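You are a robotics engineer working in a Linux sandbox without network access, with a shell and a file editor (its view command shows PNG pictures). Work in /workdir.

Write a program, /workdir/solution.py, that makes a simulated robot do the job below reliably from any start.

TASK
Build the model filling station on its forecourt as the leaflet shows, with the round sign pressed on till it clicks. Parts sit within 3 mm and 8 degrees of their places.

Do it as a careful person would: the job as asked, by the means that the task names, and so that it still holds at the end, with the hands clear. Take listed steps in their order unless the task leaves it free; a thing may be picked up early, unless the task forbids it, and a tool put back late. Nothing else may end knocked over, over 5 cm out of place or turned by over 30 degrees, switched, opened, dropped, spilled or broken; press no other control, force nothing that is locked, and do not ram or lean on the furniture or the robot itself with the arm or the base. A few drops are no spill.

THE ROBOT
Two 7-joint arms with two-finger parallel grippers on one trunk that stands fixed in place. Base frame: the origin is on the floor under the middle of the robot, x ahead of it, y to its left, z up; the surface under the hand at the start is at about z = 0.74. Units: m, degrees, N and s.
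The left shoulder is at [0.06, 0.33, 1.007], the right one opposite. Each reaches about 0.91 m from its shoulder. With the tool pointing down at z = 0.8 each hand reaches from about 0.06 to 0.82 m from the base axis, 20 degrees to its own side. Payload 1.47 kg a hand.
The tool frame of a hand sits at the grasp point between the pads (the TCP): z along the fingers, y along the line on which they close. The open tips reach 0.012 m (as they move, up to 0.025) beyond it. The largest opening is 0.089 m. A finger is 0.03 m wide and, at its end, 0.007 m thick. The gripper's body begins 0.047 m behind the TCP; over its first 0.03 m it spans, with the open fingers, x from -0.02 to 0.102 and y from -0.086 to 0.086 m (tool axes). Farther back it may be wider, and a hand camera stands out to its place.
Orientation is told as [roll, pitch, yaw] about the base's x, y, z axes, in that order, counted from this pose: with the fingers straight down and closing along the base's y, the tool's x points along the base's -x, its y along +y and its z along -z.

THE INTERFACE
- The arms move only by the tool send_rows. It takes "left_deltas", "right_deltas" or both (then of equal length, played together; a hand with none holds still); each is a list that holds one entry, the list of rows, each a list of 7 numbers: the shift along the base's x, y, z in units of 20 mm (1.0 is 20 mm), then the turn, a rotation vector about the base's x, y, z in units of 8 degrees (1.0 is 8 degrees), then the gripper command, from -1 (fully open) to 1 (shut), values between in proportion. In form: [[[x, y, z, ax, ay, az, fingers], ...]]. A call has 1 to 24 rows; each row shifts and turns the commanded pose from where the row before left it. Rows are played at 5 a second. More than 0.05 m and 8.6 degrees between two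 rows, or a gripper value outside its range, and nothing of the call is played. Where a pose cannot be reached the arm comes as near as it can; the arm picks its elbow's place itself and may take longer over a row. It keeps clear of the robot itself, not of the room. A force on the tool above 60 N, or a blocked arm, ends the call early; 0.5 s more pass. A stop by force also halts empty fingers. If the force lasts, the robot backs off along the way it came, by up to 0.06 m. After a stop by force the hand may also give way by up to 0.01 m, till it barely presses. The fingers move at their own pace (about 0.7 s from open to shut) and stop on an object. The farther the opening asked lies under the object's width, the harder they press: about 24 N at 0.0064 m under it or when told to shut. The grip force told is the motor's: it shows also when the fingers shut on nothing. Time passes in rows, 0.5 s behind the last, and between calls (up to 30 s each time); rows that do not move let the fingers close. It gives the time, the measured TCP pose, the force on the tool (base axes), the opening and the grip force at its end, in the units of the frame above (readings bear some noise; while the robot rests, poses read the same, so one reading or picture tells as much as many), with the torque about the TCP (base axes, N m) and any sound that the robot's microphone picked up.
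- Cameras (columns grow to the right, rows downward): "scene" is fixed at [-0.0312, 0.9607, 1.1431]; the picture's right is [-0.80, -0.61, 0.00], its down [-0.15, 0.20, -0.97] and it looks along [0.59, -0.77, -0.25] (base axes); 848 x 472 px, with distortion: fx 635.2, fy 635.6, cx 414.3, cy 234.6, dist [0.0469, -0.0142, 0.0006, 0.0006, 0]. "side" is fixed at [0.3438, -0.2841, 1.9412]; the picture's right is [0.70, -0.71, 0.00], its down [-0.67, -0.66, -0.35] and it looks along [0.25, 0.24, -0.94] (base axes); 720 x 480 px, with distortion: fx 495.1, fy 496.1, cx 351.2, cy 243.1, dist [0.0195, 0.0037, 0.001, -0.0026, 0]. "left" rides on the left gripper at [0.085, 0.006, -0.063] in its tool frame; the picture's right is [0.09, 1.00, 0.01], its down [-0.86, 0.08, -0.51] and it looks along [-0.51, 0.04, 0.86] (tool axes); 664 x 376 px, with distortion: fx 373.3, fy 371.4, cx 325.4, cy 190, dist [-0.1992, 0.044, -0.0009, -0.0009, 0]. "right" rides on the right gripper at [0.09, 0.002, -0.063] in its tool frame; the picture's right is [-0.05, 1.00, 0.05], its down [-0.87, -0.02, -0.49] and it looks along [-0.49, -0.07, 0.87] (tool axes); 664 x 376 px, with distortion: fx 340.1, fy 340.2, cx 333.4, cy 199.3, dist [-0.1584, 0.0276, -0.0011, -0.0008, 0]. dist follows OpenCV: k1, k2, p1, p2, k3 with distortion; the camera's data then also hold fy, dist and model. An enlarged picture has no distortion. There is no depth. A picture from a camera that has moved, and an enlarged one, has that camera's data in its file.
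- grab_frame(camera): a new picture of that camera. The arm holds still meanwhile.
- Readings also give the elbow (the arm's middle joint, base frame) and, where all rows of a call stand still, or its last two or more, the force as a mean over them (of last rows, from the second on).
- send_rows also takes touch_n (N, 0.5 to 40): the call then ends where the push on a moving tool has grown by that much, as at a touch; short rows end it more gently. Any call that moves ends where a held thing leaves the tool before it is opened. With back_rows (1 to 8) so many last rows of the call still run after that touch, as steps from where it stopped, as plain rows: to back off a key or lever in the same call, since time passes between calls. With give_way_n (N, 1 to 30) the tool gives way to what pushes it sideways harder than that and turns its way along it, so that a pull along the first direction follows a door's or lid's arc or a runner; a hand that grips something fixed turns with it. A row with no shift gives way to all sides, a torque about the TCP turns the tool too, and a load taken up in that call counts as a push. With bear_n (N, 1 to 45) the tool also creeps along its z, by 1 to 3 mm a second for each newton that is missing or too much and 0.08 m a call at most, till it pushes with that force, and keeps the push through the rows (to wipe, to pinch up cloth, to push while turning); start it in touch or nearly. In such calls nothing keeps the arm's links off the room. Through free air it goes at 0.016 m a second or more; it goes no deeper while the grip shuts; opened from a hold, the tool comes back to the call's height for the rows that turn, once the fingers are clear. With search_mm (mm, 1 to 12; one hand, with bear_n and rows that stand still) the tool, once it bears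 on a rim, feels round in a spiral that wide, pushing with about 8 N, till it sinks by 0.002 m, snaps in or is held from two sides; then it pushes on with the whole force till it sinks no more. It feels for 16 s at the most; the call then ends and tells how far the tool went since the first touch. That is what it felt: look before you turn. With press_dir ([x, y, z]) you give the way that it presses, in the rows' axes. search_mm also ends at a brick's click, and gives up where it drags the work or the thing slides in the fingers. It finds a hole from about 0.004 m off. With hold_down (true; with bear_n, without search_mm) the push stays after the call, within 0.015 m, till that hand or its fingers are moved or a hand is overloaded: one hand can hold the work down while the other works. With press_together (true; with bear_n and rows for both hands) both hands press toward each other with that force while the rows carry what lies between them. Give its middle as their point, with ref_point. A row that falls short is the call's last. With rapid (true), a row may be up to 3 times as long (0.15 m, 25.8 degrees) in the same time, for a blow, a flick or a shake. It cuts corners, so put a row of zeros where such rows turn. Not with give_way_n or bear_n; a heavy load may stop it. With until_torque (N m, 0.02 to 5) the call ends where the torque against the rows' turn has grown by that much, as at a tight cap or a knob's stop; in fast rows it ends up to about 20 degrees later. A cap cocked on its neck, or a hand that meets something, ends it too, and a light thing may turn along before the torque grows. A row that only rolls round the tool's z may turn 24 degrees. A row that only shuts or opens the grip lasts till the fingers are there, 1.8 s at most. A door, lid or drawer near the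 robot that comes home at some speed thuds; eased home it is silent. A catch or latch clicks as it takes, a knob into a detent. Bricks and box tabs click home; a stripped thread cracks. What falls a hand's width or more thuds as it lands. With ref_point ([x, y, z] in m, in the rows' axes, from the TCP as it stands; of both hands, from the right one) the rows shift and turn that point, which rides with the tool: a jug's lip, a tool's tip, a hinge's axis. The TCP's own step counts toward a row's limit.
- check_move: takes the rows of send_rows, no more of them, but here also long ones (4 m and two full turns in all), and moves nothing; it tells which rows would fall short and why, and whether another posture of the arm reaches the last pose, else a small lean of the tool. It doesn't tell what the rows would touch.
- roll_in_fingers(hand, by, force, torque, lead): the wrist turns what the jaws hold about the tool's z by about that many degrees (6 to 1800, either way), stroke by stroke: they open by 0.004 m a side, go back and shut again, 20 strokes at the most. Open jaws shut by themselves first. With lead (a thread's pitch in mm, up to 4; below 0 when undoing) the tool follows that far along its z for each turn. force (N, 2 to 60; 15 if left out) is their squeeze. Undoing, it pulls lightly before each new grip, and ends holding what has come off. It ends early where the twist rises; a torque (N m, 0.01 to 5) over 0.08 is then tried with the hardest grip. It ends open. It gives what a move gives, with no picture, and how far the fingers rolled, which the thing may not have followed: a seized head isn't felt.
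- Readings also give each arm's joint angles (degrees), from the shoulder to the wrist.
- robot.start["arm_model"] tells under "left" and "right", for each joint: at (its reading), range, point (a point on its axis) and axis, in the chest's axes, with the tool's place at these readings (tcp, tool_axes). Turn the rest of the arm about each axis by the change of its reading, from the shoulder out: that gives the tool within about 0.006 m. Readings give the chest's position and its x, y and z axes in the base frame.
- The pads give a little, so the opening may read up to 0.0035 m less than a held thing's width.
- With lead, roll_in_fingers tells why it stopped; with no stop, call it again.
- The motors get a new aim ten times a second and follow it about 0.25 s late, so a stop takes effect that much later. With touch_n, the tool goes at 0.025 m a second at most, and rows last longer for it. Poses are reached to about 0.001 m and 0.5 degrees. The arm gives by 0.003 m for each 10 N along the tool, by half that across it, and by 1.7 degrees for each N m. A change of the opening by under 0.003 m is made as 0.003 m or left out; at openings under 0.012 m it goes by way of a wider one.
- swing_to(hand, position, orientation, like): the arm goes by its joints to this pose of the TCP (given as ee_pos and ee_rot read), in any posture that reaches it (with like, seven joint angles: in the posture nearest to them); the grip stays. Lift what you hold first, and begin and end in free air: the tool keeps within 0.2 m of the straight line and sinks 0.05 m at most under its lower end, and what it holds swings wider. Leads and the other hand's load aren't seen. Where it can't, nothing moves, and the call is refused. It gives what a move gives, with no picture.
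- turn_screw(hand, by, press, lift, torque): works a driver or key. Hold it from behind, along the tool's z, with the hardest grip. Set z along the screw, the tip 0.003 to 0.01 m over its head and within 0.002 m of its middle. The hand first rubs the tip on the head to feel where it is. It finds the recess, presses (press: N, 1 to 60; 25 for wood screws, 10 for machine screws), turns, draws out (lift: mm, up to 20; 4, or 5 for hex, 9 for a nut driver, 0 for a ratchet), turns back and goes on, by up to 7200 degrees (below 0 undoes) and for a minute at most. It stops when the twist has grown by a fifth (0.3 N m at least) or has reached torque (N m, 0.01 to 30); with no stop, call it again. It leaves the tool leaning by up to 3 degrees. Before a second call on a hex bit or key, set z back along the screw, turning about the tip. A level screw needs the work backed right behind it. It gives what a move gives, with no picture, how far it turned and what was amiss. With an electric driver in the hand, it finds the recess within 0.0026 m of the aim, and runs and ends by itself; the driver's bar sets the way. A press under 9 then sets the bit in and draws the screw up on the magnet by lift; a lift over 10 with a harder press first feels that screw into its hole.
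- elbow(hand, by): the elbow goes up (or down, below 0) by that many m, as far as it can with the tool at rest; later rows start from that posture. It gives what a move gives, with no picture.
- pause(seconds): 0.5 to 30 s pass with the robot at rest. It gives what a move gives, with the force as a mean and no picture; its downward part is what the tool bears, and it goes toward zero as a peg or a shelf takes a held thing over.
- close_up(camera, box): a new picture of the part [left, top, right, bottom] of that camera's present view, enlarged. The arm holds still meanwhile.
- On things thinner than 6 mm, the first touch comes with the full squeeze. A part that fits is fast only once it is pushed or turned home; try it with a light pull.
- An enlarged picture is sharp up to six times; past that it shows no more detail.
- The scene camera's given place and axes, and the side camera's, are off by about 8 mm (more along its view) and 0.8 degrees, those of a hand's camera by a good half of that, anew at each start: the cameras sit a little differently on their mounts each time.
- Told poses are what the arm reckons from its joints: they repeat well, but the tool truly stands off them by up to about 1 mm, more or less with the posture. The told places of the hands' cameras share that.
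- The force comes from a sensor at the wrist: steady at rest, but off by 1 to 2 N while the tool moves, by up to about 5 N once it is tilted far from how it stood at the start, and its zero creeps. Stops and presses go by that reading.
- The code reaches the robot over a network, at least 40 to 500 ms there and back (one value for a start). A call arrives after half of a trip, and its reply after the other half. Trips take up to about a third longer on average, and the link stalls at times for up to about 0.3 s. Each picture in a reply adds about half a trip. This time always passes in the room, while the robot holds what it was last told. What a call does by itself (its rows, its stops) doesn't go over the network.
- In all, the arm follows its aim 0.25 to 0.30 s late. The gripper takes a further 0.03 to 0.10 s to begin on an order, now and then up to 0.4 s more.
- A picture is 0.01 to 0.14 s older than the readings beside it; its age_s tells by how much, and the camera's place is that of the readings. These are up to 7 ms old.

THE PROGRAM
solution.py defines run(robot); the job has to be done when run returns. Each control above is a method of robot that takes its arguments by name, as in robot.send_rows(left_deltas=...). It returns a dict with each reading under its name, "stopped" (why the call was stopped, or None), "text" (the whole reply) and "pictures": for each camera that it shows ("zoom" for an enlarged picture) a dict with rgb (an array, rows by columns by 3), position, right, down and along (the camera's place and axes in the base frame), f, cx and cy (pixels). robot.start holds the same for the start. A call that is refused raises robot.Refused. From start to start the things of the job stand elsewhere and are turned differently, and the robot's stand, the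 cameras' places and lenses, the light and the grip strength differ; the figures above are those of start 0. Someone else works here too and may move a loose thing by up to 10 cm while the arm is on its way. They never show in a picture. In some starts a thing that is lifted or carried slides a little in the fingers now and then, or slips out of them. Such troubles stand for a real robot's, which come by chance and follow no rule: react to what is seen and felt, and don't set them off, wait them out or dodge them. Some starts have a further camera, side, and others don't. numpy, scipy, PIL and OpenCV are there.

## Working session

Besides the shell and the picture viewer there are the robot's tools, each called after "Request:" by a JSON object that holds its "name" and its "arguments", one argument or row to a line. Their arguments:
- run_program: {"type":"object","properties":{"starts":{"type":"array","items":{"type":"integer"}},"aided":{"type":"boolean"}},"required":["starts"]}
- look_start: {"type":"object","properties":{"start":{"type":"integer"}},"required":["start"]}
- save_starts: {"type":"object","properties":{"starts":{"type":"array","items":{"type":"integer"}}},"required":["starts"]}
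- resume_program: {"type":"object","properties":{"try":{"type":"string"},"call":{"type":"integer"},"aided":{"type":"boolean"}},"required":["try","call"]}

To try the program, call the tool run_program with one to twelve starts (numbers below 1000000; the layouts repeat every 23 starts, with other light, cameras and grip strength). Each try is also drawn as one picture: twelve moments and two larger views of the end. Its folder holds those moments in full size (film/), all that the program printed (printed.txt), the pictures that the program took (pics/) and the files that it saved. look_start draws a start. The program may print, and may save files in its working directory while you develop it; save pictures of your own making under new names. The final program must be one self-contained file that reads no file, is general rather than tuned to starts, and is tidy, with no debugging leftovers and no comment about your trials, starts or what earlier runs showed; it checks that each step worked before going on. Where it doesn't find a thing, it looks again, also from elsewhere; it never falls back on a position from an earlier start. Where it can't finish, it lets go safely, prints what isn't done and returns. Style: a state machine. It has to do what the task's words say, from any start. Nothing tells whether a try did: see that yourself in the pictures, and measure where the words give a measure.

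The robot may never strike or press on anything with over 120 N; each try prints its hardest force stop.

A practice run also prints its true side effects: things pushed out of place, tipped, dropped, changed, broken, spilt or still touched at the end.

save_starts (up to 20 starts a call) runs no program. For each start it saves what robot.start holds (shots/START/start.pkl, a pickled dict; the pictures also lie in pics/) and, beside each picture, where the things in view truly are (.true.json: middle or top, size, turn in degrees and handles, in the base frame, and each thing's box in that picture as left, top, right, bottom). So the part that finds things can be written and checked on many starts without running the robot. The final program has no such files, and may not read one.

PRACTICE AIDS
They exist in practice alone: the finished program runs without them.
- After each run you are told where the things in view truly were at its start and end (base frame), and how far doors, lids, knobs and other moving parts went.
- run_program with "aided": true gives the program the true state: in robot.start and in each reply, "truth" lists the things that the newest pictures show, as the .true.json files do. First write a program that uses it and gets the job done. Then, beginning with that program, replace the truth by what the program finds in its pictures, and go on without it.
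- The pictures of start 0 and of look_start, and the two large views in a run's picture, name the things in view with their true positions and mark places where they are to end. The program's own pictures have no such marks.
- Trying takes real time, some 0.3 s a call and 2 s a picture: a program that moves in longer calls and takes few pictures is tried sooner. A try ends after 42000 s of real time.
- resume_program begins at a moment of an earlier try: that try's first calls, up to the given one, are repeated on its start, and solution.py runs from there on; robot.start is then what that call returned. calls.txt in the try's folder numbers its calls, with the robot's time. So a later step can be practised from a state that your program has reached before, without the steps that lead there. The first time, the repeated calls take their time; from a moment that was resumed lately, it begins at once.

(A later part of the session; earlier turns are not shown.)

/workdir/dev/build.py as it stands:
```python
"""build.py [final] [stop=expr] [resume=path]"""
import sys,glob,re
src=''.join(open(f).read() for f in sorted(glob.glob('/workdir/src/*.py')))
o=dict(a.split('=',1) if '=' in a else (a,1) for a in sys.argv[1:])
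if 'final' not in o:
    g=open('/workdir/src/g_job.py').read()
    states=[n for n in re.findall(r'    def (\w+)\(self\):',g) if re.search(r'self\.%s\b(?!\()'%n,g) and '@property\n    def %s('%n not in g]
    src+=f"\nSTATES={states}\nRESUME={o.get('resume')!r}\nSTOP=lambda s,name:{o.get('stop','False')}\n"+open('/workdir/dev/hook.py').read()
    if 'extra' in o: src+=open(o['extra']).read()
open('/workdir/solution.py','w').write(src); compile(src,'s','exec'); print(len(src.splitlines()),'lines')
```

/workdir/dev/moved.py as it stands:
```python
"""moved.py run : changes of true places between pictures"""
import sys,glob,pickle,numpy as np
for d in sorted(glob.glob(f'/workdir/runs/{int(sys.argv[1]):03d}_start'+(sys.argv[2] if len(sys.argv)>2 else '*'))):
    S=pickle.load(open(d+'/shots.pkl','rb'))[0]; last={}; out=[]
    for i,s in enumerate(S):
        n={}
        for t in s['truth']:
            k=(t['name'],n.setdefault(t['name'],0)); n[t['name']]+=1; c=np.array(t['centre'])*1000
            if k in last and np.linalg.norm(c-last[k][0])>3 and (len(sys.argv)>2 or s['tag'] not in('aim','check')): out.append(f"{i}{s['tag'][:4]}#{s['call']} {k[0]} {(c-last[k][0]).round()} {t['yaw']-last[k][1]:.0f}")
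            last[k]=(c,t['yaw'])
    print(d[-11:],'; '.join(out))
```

```bash
cd /workdir && cat src/f_plan.py; python3 dev/build.py "stop=s.setbacks>5"; python3 -m pyflakes solution.py 2>/dev/null | head; cat dev/sum.sh; df -h . | tail -1
```

```text
# ---------------------------------------------------------------------------- planning

OPENING = 10.0  # how much wider than the part the fingers open
HOVER = pose(-60 * Z)  # from a grasp back to where the hand waits and looks
LIFT = pose(22 * Z)  # frees a part from its holder
WAITING = 16.0  # height over the rim of its seat at which a held part is measured
LEANS = {0: 40, 5: 15, 12: 10, 19: 7}  # sideways leans for a longer reach, and how deep the pads may then grip


def leaning(lean, widths):
    """Leans the tool sideways about its fingertips."""
    tips = np.multiply.outer(fingertip(widths) - 4, Z)
    return pose(tips, lean * X) @ pose(-tips)


def opened(width):
    return min(width + OPENING, WIDE_OPEN)


class Grasps:
    """The ways to hold a shape: the tool's poses in its frame, their widths, depths and merits."""

    def __init__(self, shape, shell):
        turns = (spin(Y, np.arange(0, 360, 10))[:, None] @ spin(Z, [0, 180])).reshape(-1, 1, 4, 4)
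        self.shell, found = shell, []
        for hold, width in shape.holds:
            tip = fingertip(width)
            shifts = pose(lattice([-11, 0, 11], [0], np.array([0, 3, 6, 9, 16, 27]) - tip))
            tools = (hold @ turns @ shifts).reshape(-1, 4, 4)
            hand = np.concatenate([finger_boxes(width + 3), grown(shell, 3)])
            tools = tools[clearance(tools[:, None] @ hand, shape.solids, 1.0) > 0.3]
            pad = lattice(np.arange(-14, 15, 2), [width / 2 - 1.5], tip - np.arange(1, 40, 2))
            touching = inside(carry(tools, pad).reshape(-1, 3), shape.solids).reshape(len(tools), -1)
            depths = (touching * (tip - pad[:, 2])).max(1)
            merits = 2.5 * np.sqrt(touching.mean(1)) + 0.005 * hold[2, 3] - 0.01 * abs(hold[0, 3])
            found.append([column[touching.mean(1) > 0.03] for column in (tools, width + 0 * depths, depths, merits)])
        self.tools, self.widths, self.depths, self.merits = (np.concatenate(column) for column in zip(*found))

    def hands(self, chosen):
        """Boxes that the hand takes up as it opens from these grasps, in the tool frame."""
        widths, which = np.unique(self.widths[chosen], return_inverse=True)
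        return np.array([np.concatenate([finger_boxes(width)[::5], finger_boxes(opened(width)), self.shell])
                         for width in widths])[which]


@dataclass
class Plan:
    """Which arm takes which thing how, and where it puts it."""
    arm: Arm
    thing: Thing
    step: Step
    grasp: np.ndarray  # the tool's pose in the thing's frame
    width: float
    lean: float

    @property
    def take(self):
        return self.thing.place @ self.grasp @ leaning(self.lean, self.width)


class Planner:
    """Finds a grasp that works where a part lies and where it belongs, or a place to regrip it."""

    def __init__(self, arms, scene):
        self.arms, self.scene = arms, scene
        shell = np.concatenate([arms[0].shell, arms[1].shell[-2:-1]])
        self.grasps = {shape: Grasps(shape, shell) for shape in dict.fromkeys(step.shape for step in STEPS)}

    def obstacles(self, thing):
        return np.concatenate([self.scene.obstacles(thing), self.scene.clutter])

    def rate(self, thing, places, chosen, lean=0):
        """How good the chosen grasps are with the thing at these places, by arm, place and grasp."""
        grasps, obstacles = self.grasps[thing.shape], self.obstacles(thing)
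        tools = places[:, None] @ grasps.tools[chosen] @ leaning(lean, grasps.widths[chosen])
        tilts = angle_between(tools[..., :3, 2], -Z)
        scores = np.full((2, *tilts.shape), -np.inf)
        where = np.argwhere((tilts < 95) & (grasps.depths[chosen] <= LEANS[abs(lean)]))
        for batch in np.array_split(where, len(where) // 600 + 1) if len(where) else ():
            hands = tools[batch[:, 0], batch[:, 1], None] @ grasps.hands(chosen[batch[:, 1]])
            aloft = clearance(hands, self.scene.floor, 2.0) > 1.5
            gaps = clearance(hands[aloft], obstacles, 10.0)
            place, grasp = batch[aloft][gaps > 2].T
            for index, arm in enumerate(self.arms) if len(place) else ():
                joints, reached = arm.solve(tools[place, grasp])
                links = arm.body(tools[place, grasp], joints, NO_BOXES)
                reached &= clearance(links, np.concatenate([self.scene.floor, self.scene.leaflet.boxes]), 9.0) > 8
                ease = np.minimum(joints - arm.limits[:, 0], arm.limits[:, 1] - joints).min(1).clip(max=30) / 30
                camera_tilt = angle_between((tools[place, grasp] @ arm.mount)[:, :3, 2], -Z)
                score = 0.2 * gaps[gaps > 2] + ease - tilts[place, grasp] / 90 - camera_tilt / 120
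                scores[index, place, grasp] = np.where(reached, score, -np.inf)
        return scores

    def takes(self, plan):
        """Whether the open hand can get to the part and lift it."""
        arm, thing, take = plan.arm, plan.thing, plan.take
        obstacles, hand = np.concatenate([self.obstacles(thing), self.scene.floor]), arm.hand(opened(plan.width))
        everything = np.concatenate([obstacles, thing.boxes])
        return (arm.passes(np.array([take, *line(take, take @ HOVER, 12)]), hand, everything)
                and arm.passes(line(take, LIFT @ take, 12), hand, obstacles)
                and clearance((LIFT @ thing.boxes)[None], obstacles)[0] > -2
                and arm.route(take @ HOVER, hand, everything, start=arm.home) is not None)

    def puts(self, plan, start):
        """Whether the hand can bring the part from this pose of the tool to its place, and leave it there."""
        arm, step, grasp, goal = plan.arm, plan.step, plan.grasp, self.scene.goal(plan.step)
        obstacles, shut = np.concatenate([self.obstacles(plan.thing), self.scene.floor]), arm.hand(plan.width)
        tools = goal @ np.array([step.entering(10, step.depth + WAITING), step.entering(0, step.depth), BASE]) @ grasp
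        loaded = np.concatenate([shut, inv(grasp) @ step.shape.solids])
        return (arm.passes(tools, shut, obstacles)
                and arm.passes(line(tools[-1] @ HOVER, tools[-1], 12), arm.hand(opened(plan.width)), obstacles)
                and arm.route(tools[0], loaded, obstacles, start=start) is not None)

    def best(self, thing, scores, steps, chosen, lean):
        """The best plan that works; scores go by arm, twin, step and chosen grasp."""
        grasps, place = self.grasps[thing.shape], thing.place
        scores = scores + RANDOM.normal(0, 0.05, scores.shape)
        for _ in range(40):
            if scores.max() == -np.inf:
                break
            arm, twin, step, grasp = np.unravel_index(scores.argmax(), scores.shape)
            thing.place = place @ thing.shape.twins[twin]
            tool = grasps.tools[chosen[grasp]]
            plan = Plan(self.arms[arm], thing, steps[step], tool, grasps.widths[chosen[grasp]], lean)
            if self.takes(plan) and self.puts(plan, LIFT @ plan.take):
                return plan
            scores[arm, twin, step] -= 0.6 * (apart(grasps.tools[chosen], tool)[1] < 15)
            scores[arm, twin, step, grasp] = -np.inf
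        thing.place = place
        return None

    def resting_places(self, thing):
        """Steps that put the thing down on the emptiest spots of the board."""
        scene = self.scene
        spots = scene.area(20)
        spots = spots[inside(spots - Z, grown(scene.board, [-25, -25, 0]))]
        rests = np.array([thing.shape.resting(up) for up in thing.shape.ups if up[2] >= 0])
        places = (pose(spots)[:, None, None] @ spin(Z, np.arange(0, 360, 30))[:, None] @ rests).reshape(-1, 4, 4)
        room = clearance(places[:, None] @ thing.shape.solids, self.obstacles(thing), 45.0)
        feet = carry(places, thing.shape.corners) * [1, 1, 0] + (origin(scene.table)[2] + 4) * Z
        room[~inside(feet.reshape(-1, 3), grown(scene.board, 5)).reshape(len(places), -1).all(1)] = 0
        distance = np.min([norm(origin(places) - arm.shoulder, axis=1) for arm in self.arms], axis=0)
        merit = np.where(room > 12, room - 0.1 * distance + RANDOM.normal(0, 8, len(room)), -np.inf)
        merit = merit.reshape(len(spots), -1)
        order = np.argsort(-merit, axis=0)[:4] * merit.shape[1] + np.arange(merit.shape[1])
        return [Step(thing.shape, inv(scene.station.place) @ places[index], 0)
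                for index in order.flat if merit.flat[index] > -np.inf]

    def direct(self, thing, step, taking, putting, lean):
        return self.best(thing, (taking + putting)[:, :, None], [step], np.arange(taking.shape[-1]), lean)

    def staged(self, thing, step, taking, putting, lean):
        """A plan that sets the thing down where it can be taken in a way that suits the step."""
        merits, rests = self.grasps[step.shape].merits, self.resting_places(thing)
        if not rests:
            return None
        places = np.array([self.scene.goal(rest) for rest in rests])
        first, second = (np.argsort(-scores + RANDOM.normal(0, spread, len(merits)))[:80]
                         for scores, spread in ((taking.max((0, 1)) + merits, 0.5), (putting.max((0, 1)), 0.8)))
        onward = (self.rate(thing, places, second) + putting[:, :, second]).max((0, 2))
        down = self.rate(thing, places, first) + merits[first] + onward.clip(min=-5)[:, None]
        return self.best(thing, taking[:, :, None, first] + down[:, None], rests, first, lean)

    def plan(self, step):
        """A plan that builds in a part for this step, or else one that lays it ready for that."""
        merits = self.grasps[step.shape].merits
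        every = np.arange(len(merits))
        things = [thing for thing in self.scene.loose if thing.shape is step.shape]
        putting = {thing: self.rate(thing, self.scene.goal(step)[None], every) + merits for thing in things}
        things = [thing for thing in things if putting[thing].max() > -np.inf]
        for way, size in [(self.direct, 0), (self.direct, 5), *itertools.product([self.staged], LEANS)]:
            options = [(self.rate(thing, thing.place @ step.shape.twins, every, lean), thing, lean)
                       for thing in things for lean in {size, -size}]
            for taking, thing, lean in sorted(options, key=lambda option: -(option[0] + merits).max()):
                plan = taking.max() > -np.inf and way(thing, step, taking, putting[thing], lean)
                if plan:
                    return plan
        raise Trouble(f"there is no way to bring the {step.shape.name} to its place")

    def aside(self, plan):
        """The plan, changed so that it sets the held part down on the board."""
        def tilt(rest):
            return angle_between((self.scene.goal(rest) @ plan.grasp)[:3, 2], -Z).round(-1)

        for rest in sorted(self.resting_places(plan.thing), key=tilt):
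            if self.puts(replace(plan, step=rest), plan.arm.tool):
                return replace(plan, step=rest)
        raise Trouble(f"there is no place to set the {plan.thing.shape.name} down")

    def pressing(self, point):
        """An arm, and a pose as upright as may be with its shut fingertips just over this point."""
        obstacles = np.concatenate([self.obstacles(None), self.scene.floor])
        for tilt, arm in itertools.product(range(0, 41, 5), self.arms):
            outward = unit((point - arm.shoulder) * [1, 1, 0])
            for roll in (0, 90, -90, 45, -45, 135, -135):
                bearing = np.degrees(np.arctan2(outward[1], outward[0])) + roll
                tool = pose(point + 10 * Z, tilt * np.cross(outward, Z)) @ spin(Z, bearing) @ spin(X, 180)
                tool = tool @ pose(-fingertip(0) * Z)
                joints, reached = arm.solve(pose(np.outer([-30, 0, 25], Z)) @ tool)
                if reached.all() and joints[:, 3].min() > 45 and arm.route(tool, arm.hand(0), obstacles, arm.home):
                    return arm, tool
        raise Trouble("no hand gets over the sign")


def viewpoint_route(arm, points, distances, obstacles, keep_out, blockers, earlier, spread, twist):
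    """A route to a camera pose that shows the points from another side than the earlier ones, or None."""
    middle = points.mean(0)
    tips = [(0, 0), *itertools.product((16, 30, 44, 58), range(0, 360, 30))]
    sides = np.array([spin(Z, bearing) @ spin(Y, tip) for tip, bearing in tips])
    eyes = (pose(middle) @ sides[:, None] @ pose(np.outer(distances, Z))).reshape(-1, 4, 4)
    covered = np.repeat([hidden(eye, points, blockers).mean() for eye in origin(eyes)], 8)
    cameras = (eyes[:, None] @ spin(Z, np.arange(0, 360, 45)) @ DOWN).reshape(-1, 4, 4)
    cost = (70 * covered + 0.08 * norm(origin(cameras) - middle, axis=1) + RANDOM.normal(0, 2, len(cameras))
            + 0.3 * np.abs(angle_between(cameras[:, :3, 2], -Z) - 28))
    if earlier:
        cost -= angle_between(cameras[:, None, :3, 2], np.array(earlier)[:, :3, 2]).min(1).clip(max=spread)
        turns = np.stack(np.broadcast_arrays(cameras, *earlier), axis=1)[..., :3, :3]
        variety = np.linalg.svd((turns - turns.mean(1, keepdims=True)).reshape(len(turns), -1, 3), compute_uv=False)
        cost -= twist * (variety @ [0.1, 0.1, 1])  # the camera's mount shows only in turns about all its axes
    tools = cameras @ inv(arm.mount)
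    upright = (angle_between(tools[:, :3, 2], -Z) < 70) & (clearance(tools[:, None] @ arm.riding, keep_out, 21.0) > 20)
    tools, cost = tools[upright], cost[upright]
    joints, reached = arm.solve(tools)
    order = np.argsort(cost + 0.1 * np.abs(joints - arm.joints).max(1) + 0.5 * (45 - joints[:, 3]).clip(0))
    order = order[reached[order]][:100]
    order = order[clearance(arm.body(tools[order], joints[order], arm.riding), obstacles) > 25]
    routes = (arm.route(tool, arm.riding, obstacles) for tool in tools[order[:8]])
    return next((route for route in routes if route is not None), None)
2148 lines
#!/bin/bash
# sum.sh run : unusual events per start
for d in /workdir/runs/$(printf %03d $1)_start*; do echo -n "${d##*_}: "; awk '/PLAN/{p=$2} /^== (missed|find_st|inspect|straighten)/{printf "%s@%s(%s) ",$2,$4,p} /STAGE/{printf "stage(%s) ",$2} /^!!/{printf "!!(%s) ",p}' $d/log.txt; echo; done
/dev/vda        252G  4.2G   78G   6% /
```

Request:
{"name": "run_program", "arguments": {
  "starts": [52,58,61,62,63],
  "aided": true
}}

```text
start 52: the program ran to its end; ended at 1231 s after 621 calls; force stops 0; side effects: none; picture: runs/035_start52/film.png
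truly, at the start (base frame, m): shop front middle [0.748, 0.317, 0.796], turned 87.0 degrees; long shop wall middle [0.65, 0.323, 0.796], turned 91.0 degrees; short shop wall middle [0.687, 0.371, 0.796], turned -167.0 degrees; short shop wall middle [0.702, 0.295, 0.796], turned 169.0 degrees; shop roof middle [0.592, 0.306, 0.767], turned -98.0 degrees; red fuel pump middle [0.683, -0.197, 0.787], turned -2.0 degrees; green fuel pump middle [0.688, -0.151, 0.787], turned -25.0 degrees; canopy column middle [0.781, -0.154, 0.808], turned -75.0 degrees; canopy column middle [0.806, -0.193, 0.808], turned 93.0 degrees; station canopy middle [0.569, -0.218, 0.764], turned 120.0 degrees; sign pole middle [0.786, -0.237, 0.808], turned 80.0 degrees; model taxi middle [0.424, 0.284, 0.767], turned 70.0 degrees; round sign middle [0.686, -0.272, 0.764], turned -85.0 degrees; plaster forecourt middle [0.64, 0.059, 0.768], turned -85.0 degrees; blue project board middle [0.669, 0.062, 0.76], turned -85.0 degrees
truly, at the end (base frame, m): shop front middle [0.681, -0.02, 0.802], turned -85.0 degrees; long shop wall middle [0.726, -0.016, 0.802], turned -85.0 degrees; short shop wall middle [0.709, -0.068, 0.802], turned 95.0 degrees; short shop wall middle [0.7, 0.033, 0.802], turned 95.0 degrees; shop roof middle [0.704, -0.018, 0.845], turned 95.0 degrees; red fuel pump middle [0.622, 0.118, 0.799], turned 95.0 degrees; green fuel pump middle [0.626, 0.078, 0.799], turned 95.0 degrees; canopy column middle [0.619, 0.158, 0.814], turned -85.0 degrees; canopy column middle [0.629, 0.038, 0.814], turned -175.0 degrees; station canopy middle [0.624, 0.098, 0.866], turned 95.0 degrees; sign pole middle [0.587, -0.063, 0.812], turned -86.0 degrees; model taxi middle [0.571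, 0.093, 0.788], turned -85.0 degrees; round sign middle [0.587, -0.063, 0.882], turned 94.0 degrees
The filling station is built.
goals shop fr 682,-19,802; long wa 726,-16,802; short w 700,33,802; short w 708,-68,802; roof 704,-18,845; red pum 622,118,799; green p 626,78,799; column 619,158,814; column 629,38,814; canopy 624,98,866; pole 587,-63,812; taxi 570,94,790; sign 587,-63,882; F [639.3, 59.4, 773.9]
robot 1231 s real 1749 s calls 621 pics 136 MB 619

start 58: the program ran to its end; ended at 1137 s after 622 calls; force stops 0; side effects: none; picture: runs/035_start58/film.png
truly, at the start (base frame, m): shop front middle [0.671, 0.288, 0.784], turned 92.0 degrees; long shop wall middle [0.776, 0.292, 0.784], turned 92.0 degrees; short shop wall middle [0.698, 0.332, 0.784], turned -179.0 degrees; short shop wall middle [0.702, 0.257, 0.784], turned 179.0 degrees; shop roof middle [0.553, 0.25, 0.756], turned 16.0 degrees; red fuel pump middle [0.706, -0.226, 0.776], turned 102.0 degrees; green fuel pump middle [0.68, -0.196, 0.776], turned -35.0 degrees; canopy column middle [0.773, -0.202, 0.797], turned -177.0 degrees; canopy column middle [0.772, -0.255, 0.797], turned 105.0 degrees; station canopy middle [0.525, -0.25, 0.752], turned -169.0 degrees; sign pole middle [0.786, -0.29, 0.796], turned 92.0 degrees; model taxi middle [0.347, 0.292, 0.755], turned 93.0 degrees; round sign middle [0.699, -0.309, 0.753], turned 90.0 degrees
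truly, at the end (base frame, m): shop front middle [0.668, -0.057, 0.79], turned -88.0 degrees; long shop wall middle [0.713, -0.055, 0.79], turned 92.0 degrees; short shop wall middle [0.693, -0.107, 0.79], turned -88.0 degrees; short shop wall middle [0.689, -0.004, 0.79], turned -88.0 degrees; shop roof middle [0.691, -0.056, 0.834], turned 92.0 degrees; red fuel pump middle [0.615, 0.084, 0.788], turned -87.0 degrees; green fuel pump middle [0.617, 0.044, 0.788], turned -88.0 degrees; canopy column middle [0.614, 0.124, 0.803], turned -178.0 degrees; canopy column middle [0.618, 0.004, 0.803], turned -88.0 degrees; station canopy middle [0.616, 0.064, 0.854], turned 92.0 degrees; sign pole middle [0.572, -0.096, 0.8], turned 92.0 degrees; model taxi middle [0.563, 0.062, 0.777], turned -88.0 degrees; round sign middle [0.572, -0.096, 0.871], turned 90.0 degrees
The filling station is built.
goals shop fr 669,-57,791; long wa 713,-55,791; short w 689,-5,791; short w 693,-107,791; roof 691,-56,834; red pum 616,84,788; green p 618,44,788; column 615,124,803; column 619,4,803; canopy 617,64,855; pole 573,-96,800; taxi 563,62,779; sign 573,-96,871; F [630.4, 24.1, 762.7]
robot 1137 s real 1665 s calls 622 pics 138 MB 620

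start 61: the program ran to its end; ended at 1707 s after 790 calls; force stops 0; side effects: none; picture: runs/035_start61/film.png
truly, at the start (base frame, m): shop front middle [0.78, 0.294, 0.791], turned -91.0 degrees; long shop wall middle [0.675, 0.296, 0.791], turned -91.0 degrees; short shop wall middle [0.748, 0.317, 0.791], turned -169.0 degrees; short shop wall middle [0.709, 0.261, 0.791], turned 179.0 degrees; shop roof middle [0.542, 0.361, 0.763], turned -110.0 degrees; red fuel pump middle [0.645, -0.193, 0.783], turned -143.0 degrees; green fuel pump middle [0.665, -0.213, 0.783], turned 46.0 degrees; canopy column middle [0.759, -0.178, 0.804], turned -95.0 degrees; canopy column middle [0.75, -0.209, 0.804], turned 92.0 degrees; station canopy middle [0.464, -0.242, 0.758], turned -159.0 degrees; sign pole middle [0.773, -0.282, 0.803], turned 94.0 degrees; model taxi middle [0.461, 0.242, 0.766], turned 177.0 degrees; round sign middle [0.684, -0.291, 0.76], turned 113.0 degrees; plaster forecourt middle [0.619, 0.036, 0.763], turned -91.0 degrees
truly, at the end (base frame, m): shop front middle [0.652, -0.048, 0.797], turned -91.0 degrees; long shop wall middle [0.696, -0.048, 0.797], turned -91.0 degrees; short shop wall middle [0.674, -0.099, 0.797], turned -91.0 degrees; short shop wall middle [0.676, 0.003, 0.797], turned 89.0 degrees; shop roof middle [0.674, -0.048, 0.841], turned -91.0 degrees; red fuel pump middle [0.607, 0.096, 0.795], turned -91.0 degrees; green fuel pump middle [0.606, 0.055, 0.795], turned 88.0 degrees; canopy column middle [0.606, 0.015, 0.81], turned 179.0 degrees; canopy column middle [0.608, 0.135, 0.81], turned 89.0 degrees; station canopy middle [0.607, 0.076, 0.861], turned -91.0 degrees; sign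 pole middle [0.554, -0.082, 0.807], turned 89.0 degrees; model taxi middle [0.554, 0.076, 0.784], turned -91.0 degrees; round sign middle [0.554, -0.082, 0.878], turned 88.0 degrees
aim: the green pump is not to be seen in the hand
aim: the green pump is not to be seen in the hand
aim: the green pump is not to be seen in the hand
aim: the green pump is not to be seen in the hand
aim: the green pump is not to be seen in the hand
The filling station is built.
goals shop fr 654,-46,796; long wa 698,-46,796; short w 676,5,796; short w 675,-97,796; roof 676,-46,839; red pum 608,97,794; green p 607,57,794; column 608,137,809; column 607,17,809; canopy 608,77,860; pole 555,-80,806; taxi 554,78,784; sign 555,-80,876; F [618.9, 36.8, 768.3]
robot 1707 s real 2266 s calls 790 pics 170 MB 652

start 62: the program ran to its end; ended at 1187 s after 620 calls; force stops 0; side effects: none; picture: runs/035_start62/film.png
truly, at the start (base frame, m): shop front middle [0.675, 0.275, 0.793], turned 88.0 degrees; long shop wall middle [0.78, 0.273, 0.793], turned 89.0 degrees; short shop wall middle [0.728, 0.314, 0.793], turned 178.0 degrees; short shop wall middle [0.705, 0.245, 0.793], turned -8.0 degrees; shop roof middle [0.406, 0.297, 0.756], turned -107.0 degrees; red fuel pump middle [0.661, -0.218, 0.784], turned -1.0 degrees; green fuel pump middle [0.657, -0.274, 0.784], turned 61.0 degrees; canopy column middle [0.755, -0.179, 0.805], turned -100.0 degrees; canopy column middle [0.761, -0.254, 0.805], turned 92.0 degrees; station canopy middle [0.496, -0.299, 0.761], turned -71.0 degrees; sign pole middle [0.742, -0.315, 0.805], turned 98.0 degrees; model taxi middle [0.537, 0.314, 0.771], turned 82.0 degrees; round sign middle [0.621, -0.322, 0.761], turned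 -120.0 degrees; plaster forecourt middle [0.621, 0.014, 0.765], turned -91.0 degrees; blue project board middle [0.65, 0.013, 0.757], turned -91.0 degrees
truly, at the end (base frame, m): shop front middle [0.654, -0.069, 0.799], turned -91.0 degrees; long shop wall middle [0.699, -0.07, 0.799], turned 89.0 degrees; short shop wall middle [0.678, -0.018, 0.799], turned 89.0 degrees; short shop wall middle [0.676, -0.12, 0.799], turned 89.0 degrees; shop roof middle [0.677, -0.069, 0.842], turned -91.0 degrees; red fuel pump middle [0.609, 0.074, 0.796], turned 89.0 degrees; green fuel pump middle [0.608, 0.034, 0.796], turned 89.0 degrees; canopy column middle [0.61, 0.114, 0.811], turned -1.0 degrees; canopy column middle [0.607, -0.006, 0.811], turned 179.0 degrees; station canopy middle [0.609, 0.054, 0.863], turned 89.0 degrees; sign pole middle [0.556, -0.103, 0.809], turned 89.0 degrees; model taxi middle [0.556, 0.055, 0.785], turned -91.0 degrees; round sign middle [0.556, -0.103, 0.879], turned 89.0 degrees
The filling station is built.
goals shop fr 654,-69,798; long wa 698,-70,798; short w 677,-18,798; short w 675,-120,798; roof 676,-69,841; red pum 609,74,796; green p 608,34,796; column 610,114,810; column 607,-6,810; canopy 609,54,862; pole 556,-103,808; taxi 555,55,786; sign 556,-103,878; F [619.8, 13.7, 770.2]
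robot 1187 s real 1697 s calls 620 pics 140 MB 667

start 63: the program ran to its end; ended at 1464 s after 775 calls; force stops 0; side effects: none; picture: runs/035_start63/film.png
truly, at the start (base frame, m): shop front middle [0.77, 0.29, 0.793], turned -91.0 degrees; long shop wall middle [0.665, 0.291, 0.793], turned -91.0 degrees; short shop wall middle [0.718, 0.331, 0.793], turned 179.0 degrees; short shop wall middle [0.717, 0.251, 0.793], turned 179.0 degrees; shop roof middle [0.537, 0.367, 0.764], turned -13.0 degrees; red fuel pump middle [0.652, -0.172, 0.784], turned -160.0 degrees; green fuel pump middle [0.651, -0.262, 0.784], turned 78.0 degrees; canopy column middle [0.733, -0.176, 0.805], turned -26.0 degrees; canopy column middle [0.755, -0.237, 0.805], turned 89.0 degrees; station canopy middle [0.502, -0.221, 0.761], turned 92.0 degrees; sign pole middle [0.771, -0.276, 0.805], turned 99.0 degrees; model taxi middle [0.432, 0.244, 0.764], turned 170.0 degrees; round sign middle [0.709, -0.218, 0.761], turned -140.0 degrees; plaster forecourt middle [0.613, 0.03, 0.765], turned -91.0 degrees; blue project board middle [0.642, 0.029, 0.757], turned -91.0 degrees
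truly, at the end (base frame, m): shop front middle [0.648, -0.053, 0.799], turned -90.0 degrees; long shop wall middle [0.692, -0.053, 0.799], turned 89.0 degrees; short shop wall middle [0.67, -0.104, 0.799], turned 90.0 degrees; short shop wall middle [0.671, -0.002, 0.799], turned 89.0 degrees; shop roof middle [0.669, -0.053, 0.842], turned 89.0 degrees; red fuel pump middle [0.601, 0.09, 0.796], turned -90.0 degrees; green fuel pump middle [0.601, 0.05, 0.796], turned -90.0 degrees; canopy column middle [0.601, 0.13, 0.811], turned -1.0 degrees; canopy column middle [0.6, 0.01, 0.811], turned 180.0 degrees; station canopy middle [0.601, 0.069, 0.863], turned 90.0 degrees; sign pole middle [0.55, -0.088, 0.809], turned 89.0 degrees; model taxi middle [0.547, 0.07, 0.785], turned -91.0 degrees; round sign middle [0.55, -0.088, 0.879], turned -91.0 degrees
bring: stopped (left hand): the held thing left the tool; the commanded pose is now the measured one
bring: stopped (left hand): the held thing left the tool; the commanded pose is now the measured one
The filling station is built.
goals shop fr 647,-53,798; long wa 691,-54,798; short w 670,-3,798; short w 669,-105,798; roof 669,-54,842; red pum 600,89,796; green p 600,49,796; column 601,129,811; column 600,9,811; canopy 600,69,862; pole 549,-88,808; taxi 546,70,786; sign 549,-88,878; F [611.8, 28.9, 770.4]
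robot 1464 s real 2003 s calls 775 pics 184 MB 626
```

```bash
cd /workdir && bash dev/sum.sh 35; grep -h "offsets" runs/035_*/log.txt; grep -n "PLAN green\|^!!" runs/035_start61/log.txt; python3 dev/moved.py 35 61 | head -40
```

```text
start52: missed@509(pole) inspect@604(taxi) 
start58: inspect@609(taxi) 
start61: missed@354(green) missed@369(green) missed@381(green) !!(green) !!(green) !!(green) !!(green) !!(green) stage(taxi) inspect@774(taxi) 
start62: find_station@142(short) inspect@604(taxi) 
start63: missed@148(short) !!(roof) !!(roof) stage(taxi) inspect@759(taxi) 
   offsets [0.2, -0.2, 0.1]
   offsets [0.2, -0.2, 0.1]
   offsets [0.4, -0.1, 0.6]
   offsets [0.4, -0.1, 0.5]
   offsets [0.5, -0.4, -0.5]
   offsets [0.5, -0.4, -0.6]
   offsets [0.5, 0.0, 0.1]
   offsets [0.5, -0.0, 0.1]
   offsets [-0.2, 0.1, -0.3]
   offsets [-0.2, 0.0, -0.3]
   offsets [-0.2, 0.0, -0.3]
   offsets [-0.2, 0.0, -0.3]
503:   PLAN green pump right w14.0 tilt 1/0 [-0.0, 0.0, 49.0] [180.0, 0.0, 180.0] 
700:   PLAN green pump right w14.0 tilt 0/0 [-0.0, 0.0, 49.0] [180.0, 0.0, 0.0] 
735:!! Trouble('the green pump is not to be seen in the hand')
758:!! Trouble('the green pump is not to be seen in the hand')
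781:!! Trouble('the green pump is not to be seen in the hand')
828:   PLAN green pump right w14.0 tilt 1/0 [-0.0, 0.0, 49.0] [180.0, 0.0, 0.0] 
866:!! Trouble('the green pump is not to be seen in the hand')
889:!! Trouble('the green pump is not to be seen in the hand')
035_start61 30aim#104 short shop wall [ -34. -244.   32.] -90; 32chec#121 short shop wall [  5. -14. -26.] 0; 38aim#148 short shop wall [-18.   0.  57.] 0; 46aim#190 long shop wall [  35. -354.   35.] 0; 48chec#205 long shop wall [-13.  10. -29.] 0; 48chec#205 short shop wall [-5.  1.  0.] 0; 54aim#229 shop front [-139. -352.   33.] 0; 56chec#242 shop front [ 12.  11. -28.] 0; 62aim#265 shop roof [ 134. -407.   99.] 19; 64chec#276 shop roof [ -1.   0. -21.] 0; 70aim#299 red fuel pump [-48. 302.  36.] 52; 72chec#312 red fuel pump [ 11. -13. -24.] 0; 78aim#334 green fuel pump [-71. 258.  38.] 42; 80aim#341 green fuel pump [ 1. -4. -1.] 1; 86aim#390 green fuel pump [  12. -242.  -20.] -239; 88choo#405 green fuel pump [ -3.  -3. -15.] -1; 92aim#420 green fuel pump [-11. 249.  37.] 240; 98aim#439 green fuel pump [  10. -228.  -21.] 91; 100choo#454 green fuel pump [  2.  -1. -16.] -360; 104aim#474 green fuel pump [-12. 228.  37.] 269; 110chec#497 green fuel pump [ 12.  11. -25.] -1; 116aim#522 canopy column [-156.  360.   38.] -3; 118chec#537 canopy column [ 14. -15. -32.] 0; 124aim#559 canopy column [-150.  194.  216.] 271; 132aim#600 station canopy [143. 319. 125.] 68; 134chec#611 station canopy [  0.  -1. -22.] 0; 140aim#635 sign pole [-231.  188.   32.] -5; 142chec#652 sign pole [ 12.  12. -28.] 0; 148aim#679 round sign [-131.  210.  139.] -24; 150chec#691 round sign [  1.  -1. -21.] -1; 156aim#721 model taxi [ 181. -506.   19.] -177; 158choo#736 model taxi [  0.   0. -15.] 0; 162aim#762 model taxi [-90. 340.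  30.] -91; 164chec#773 model taxi [  1.   0. -16.] 0
```

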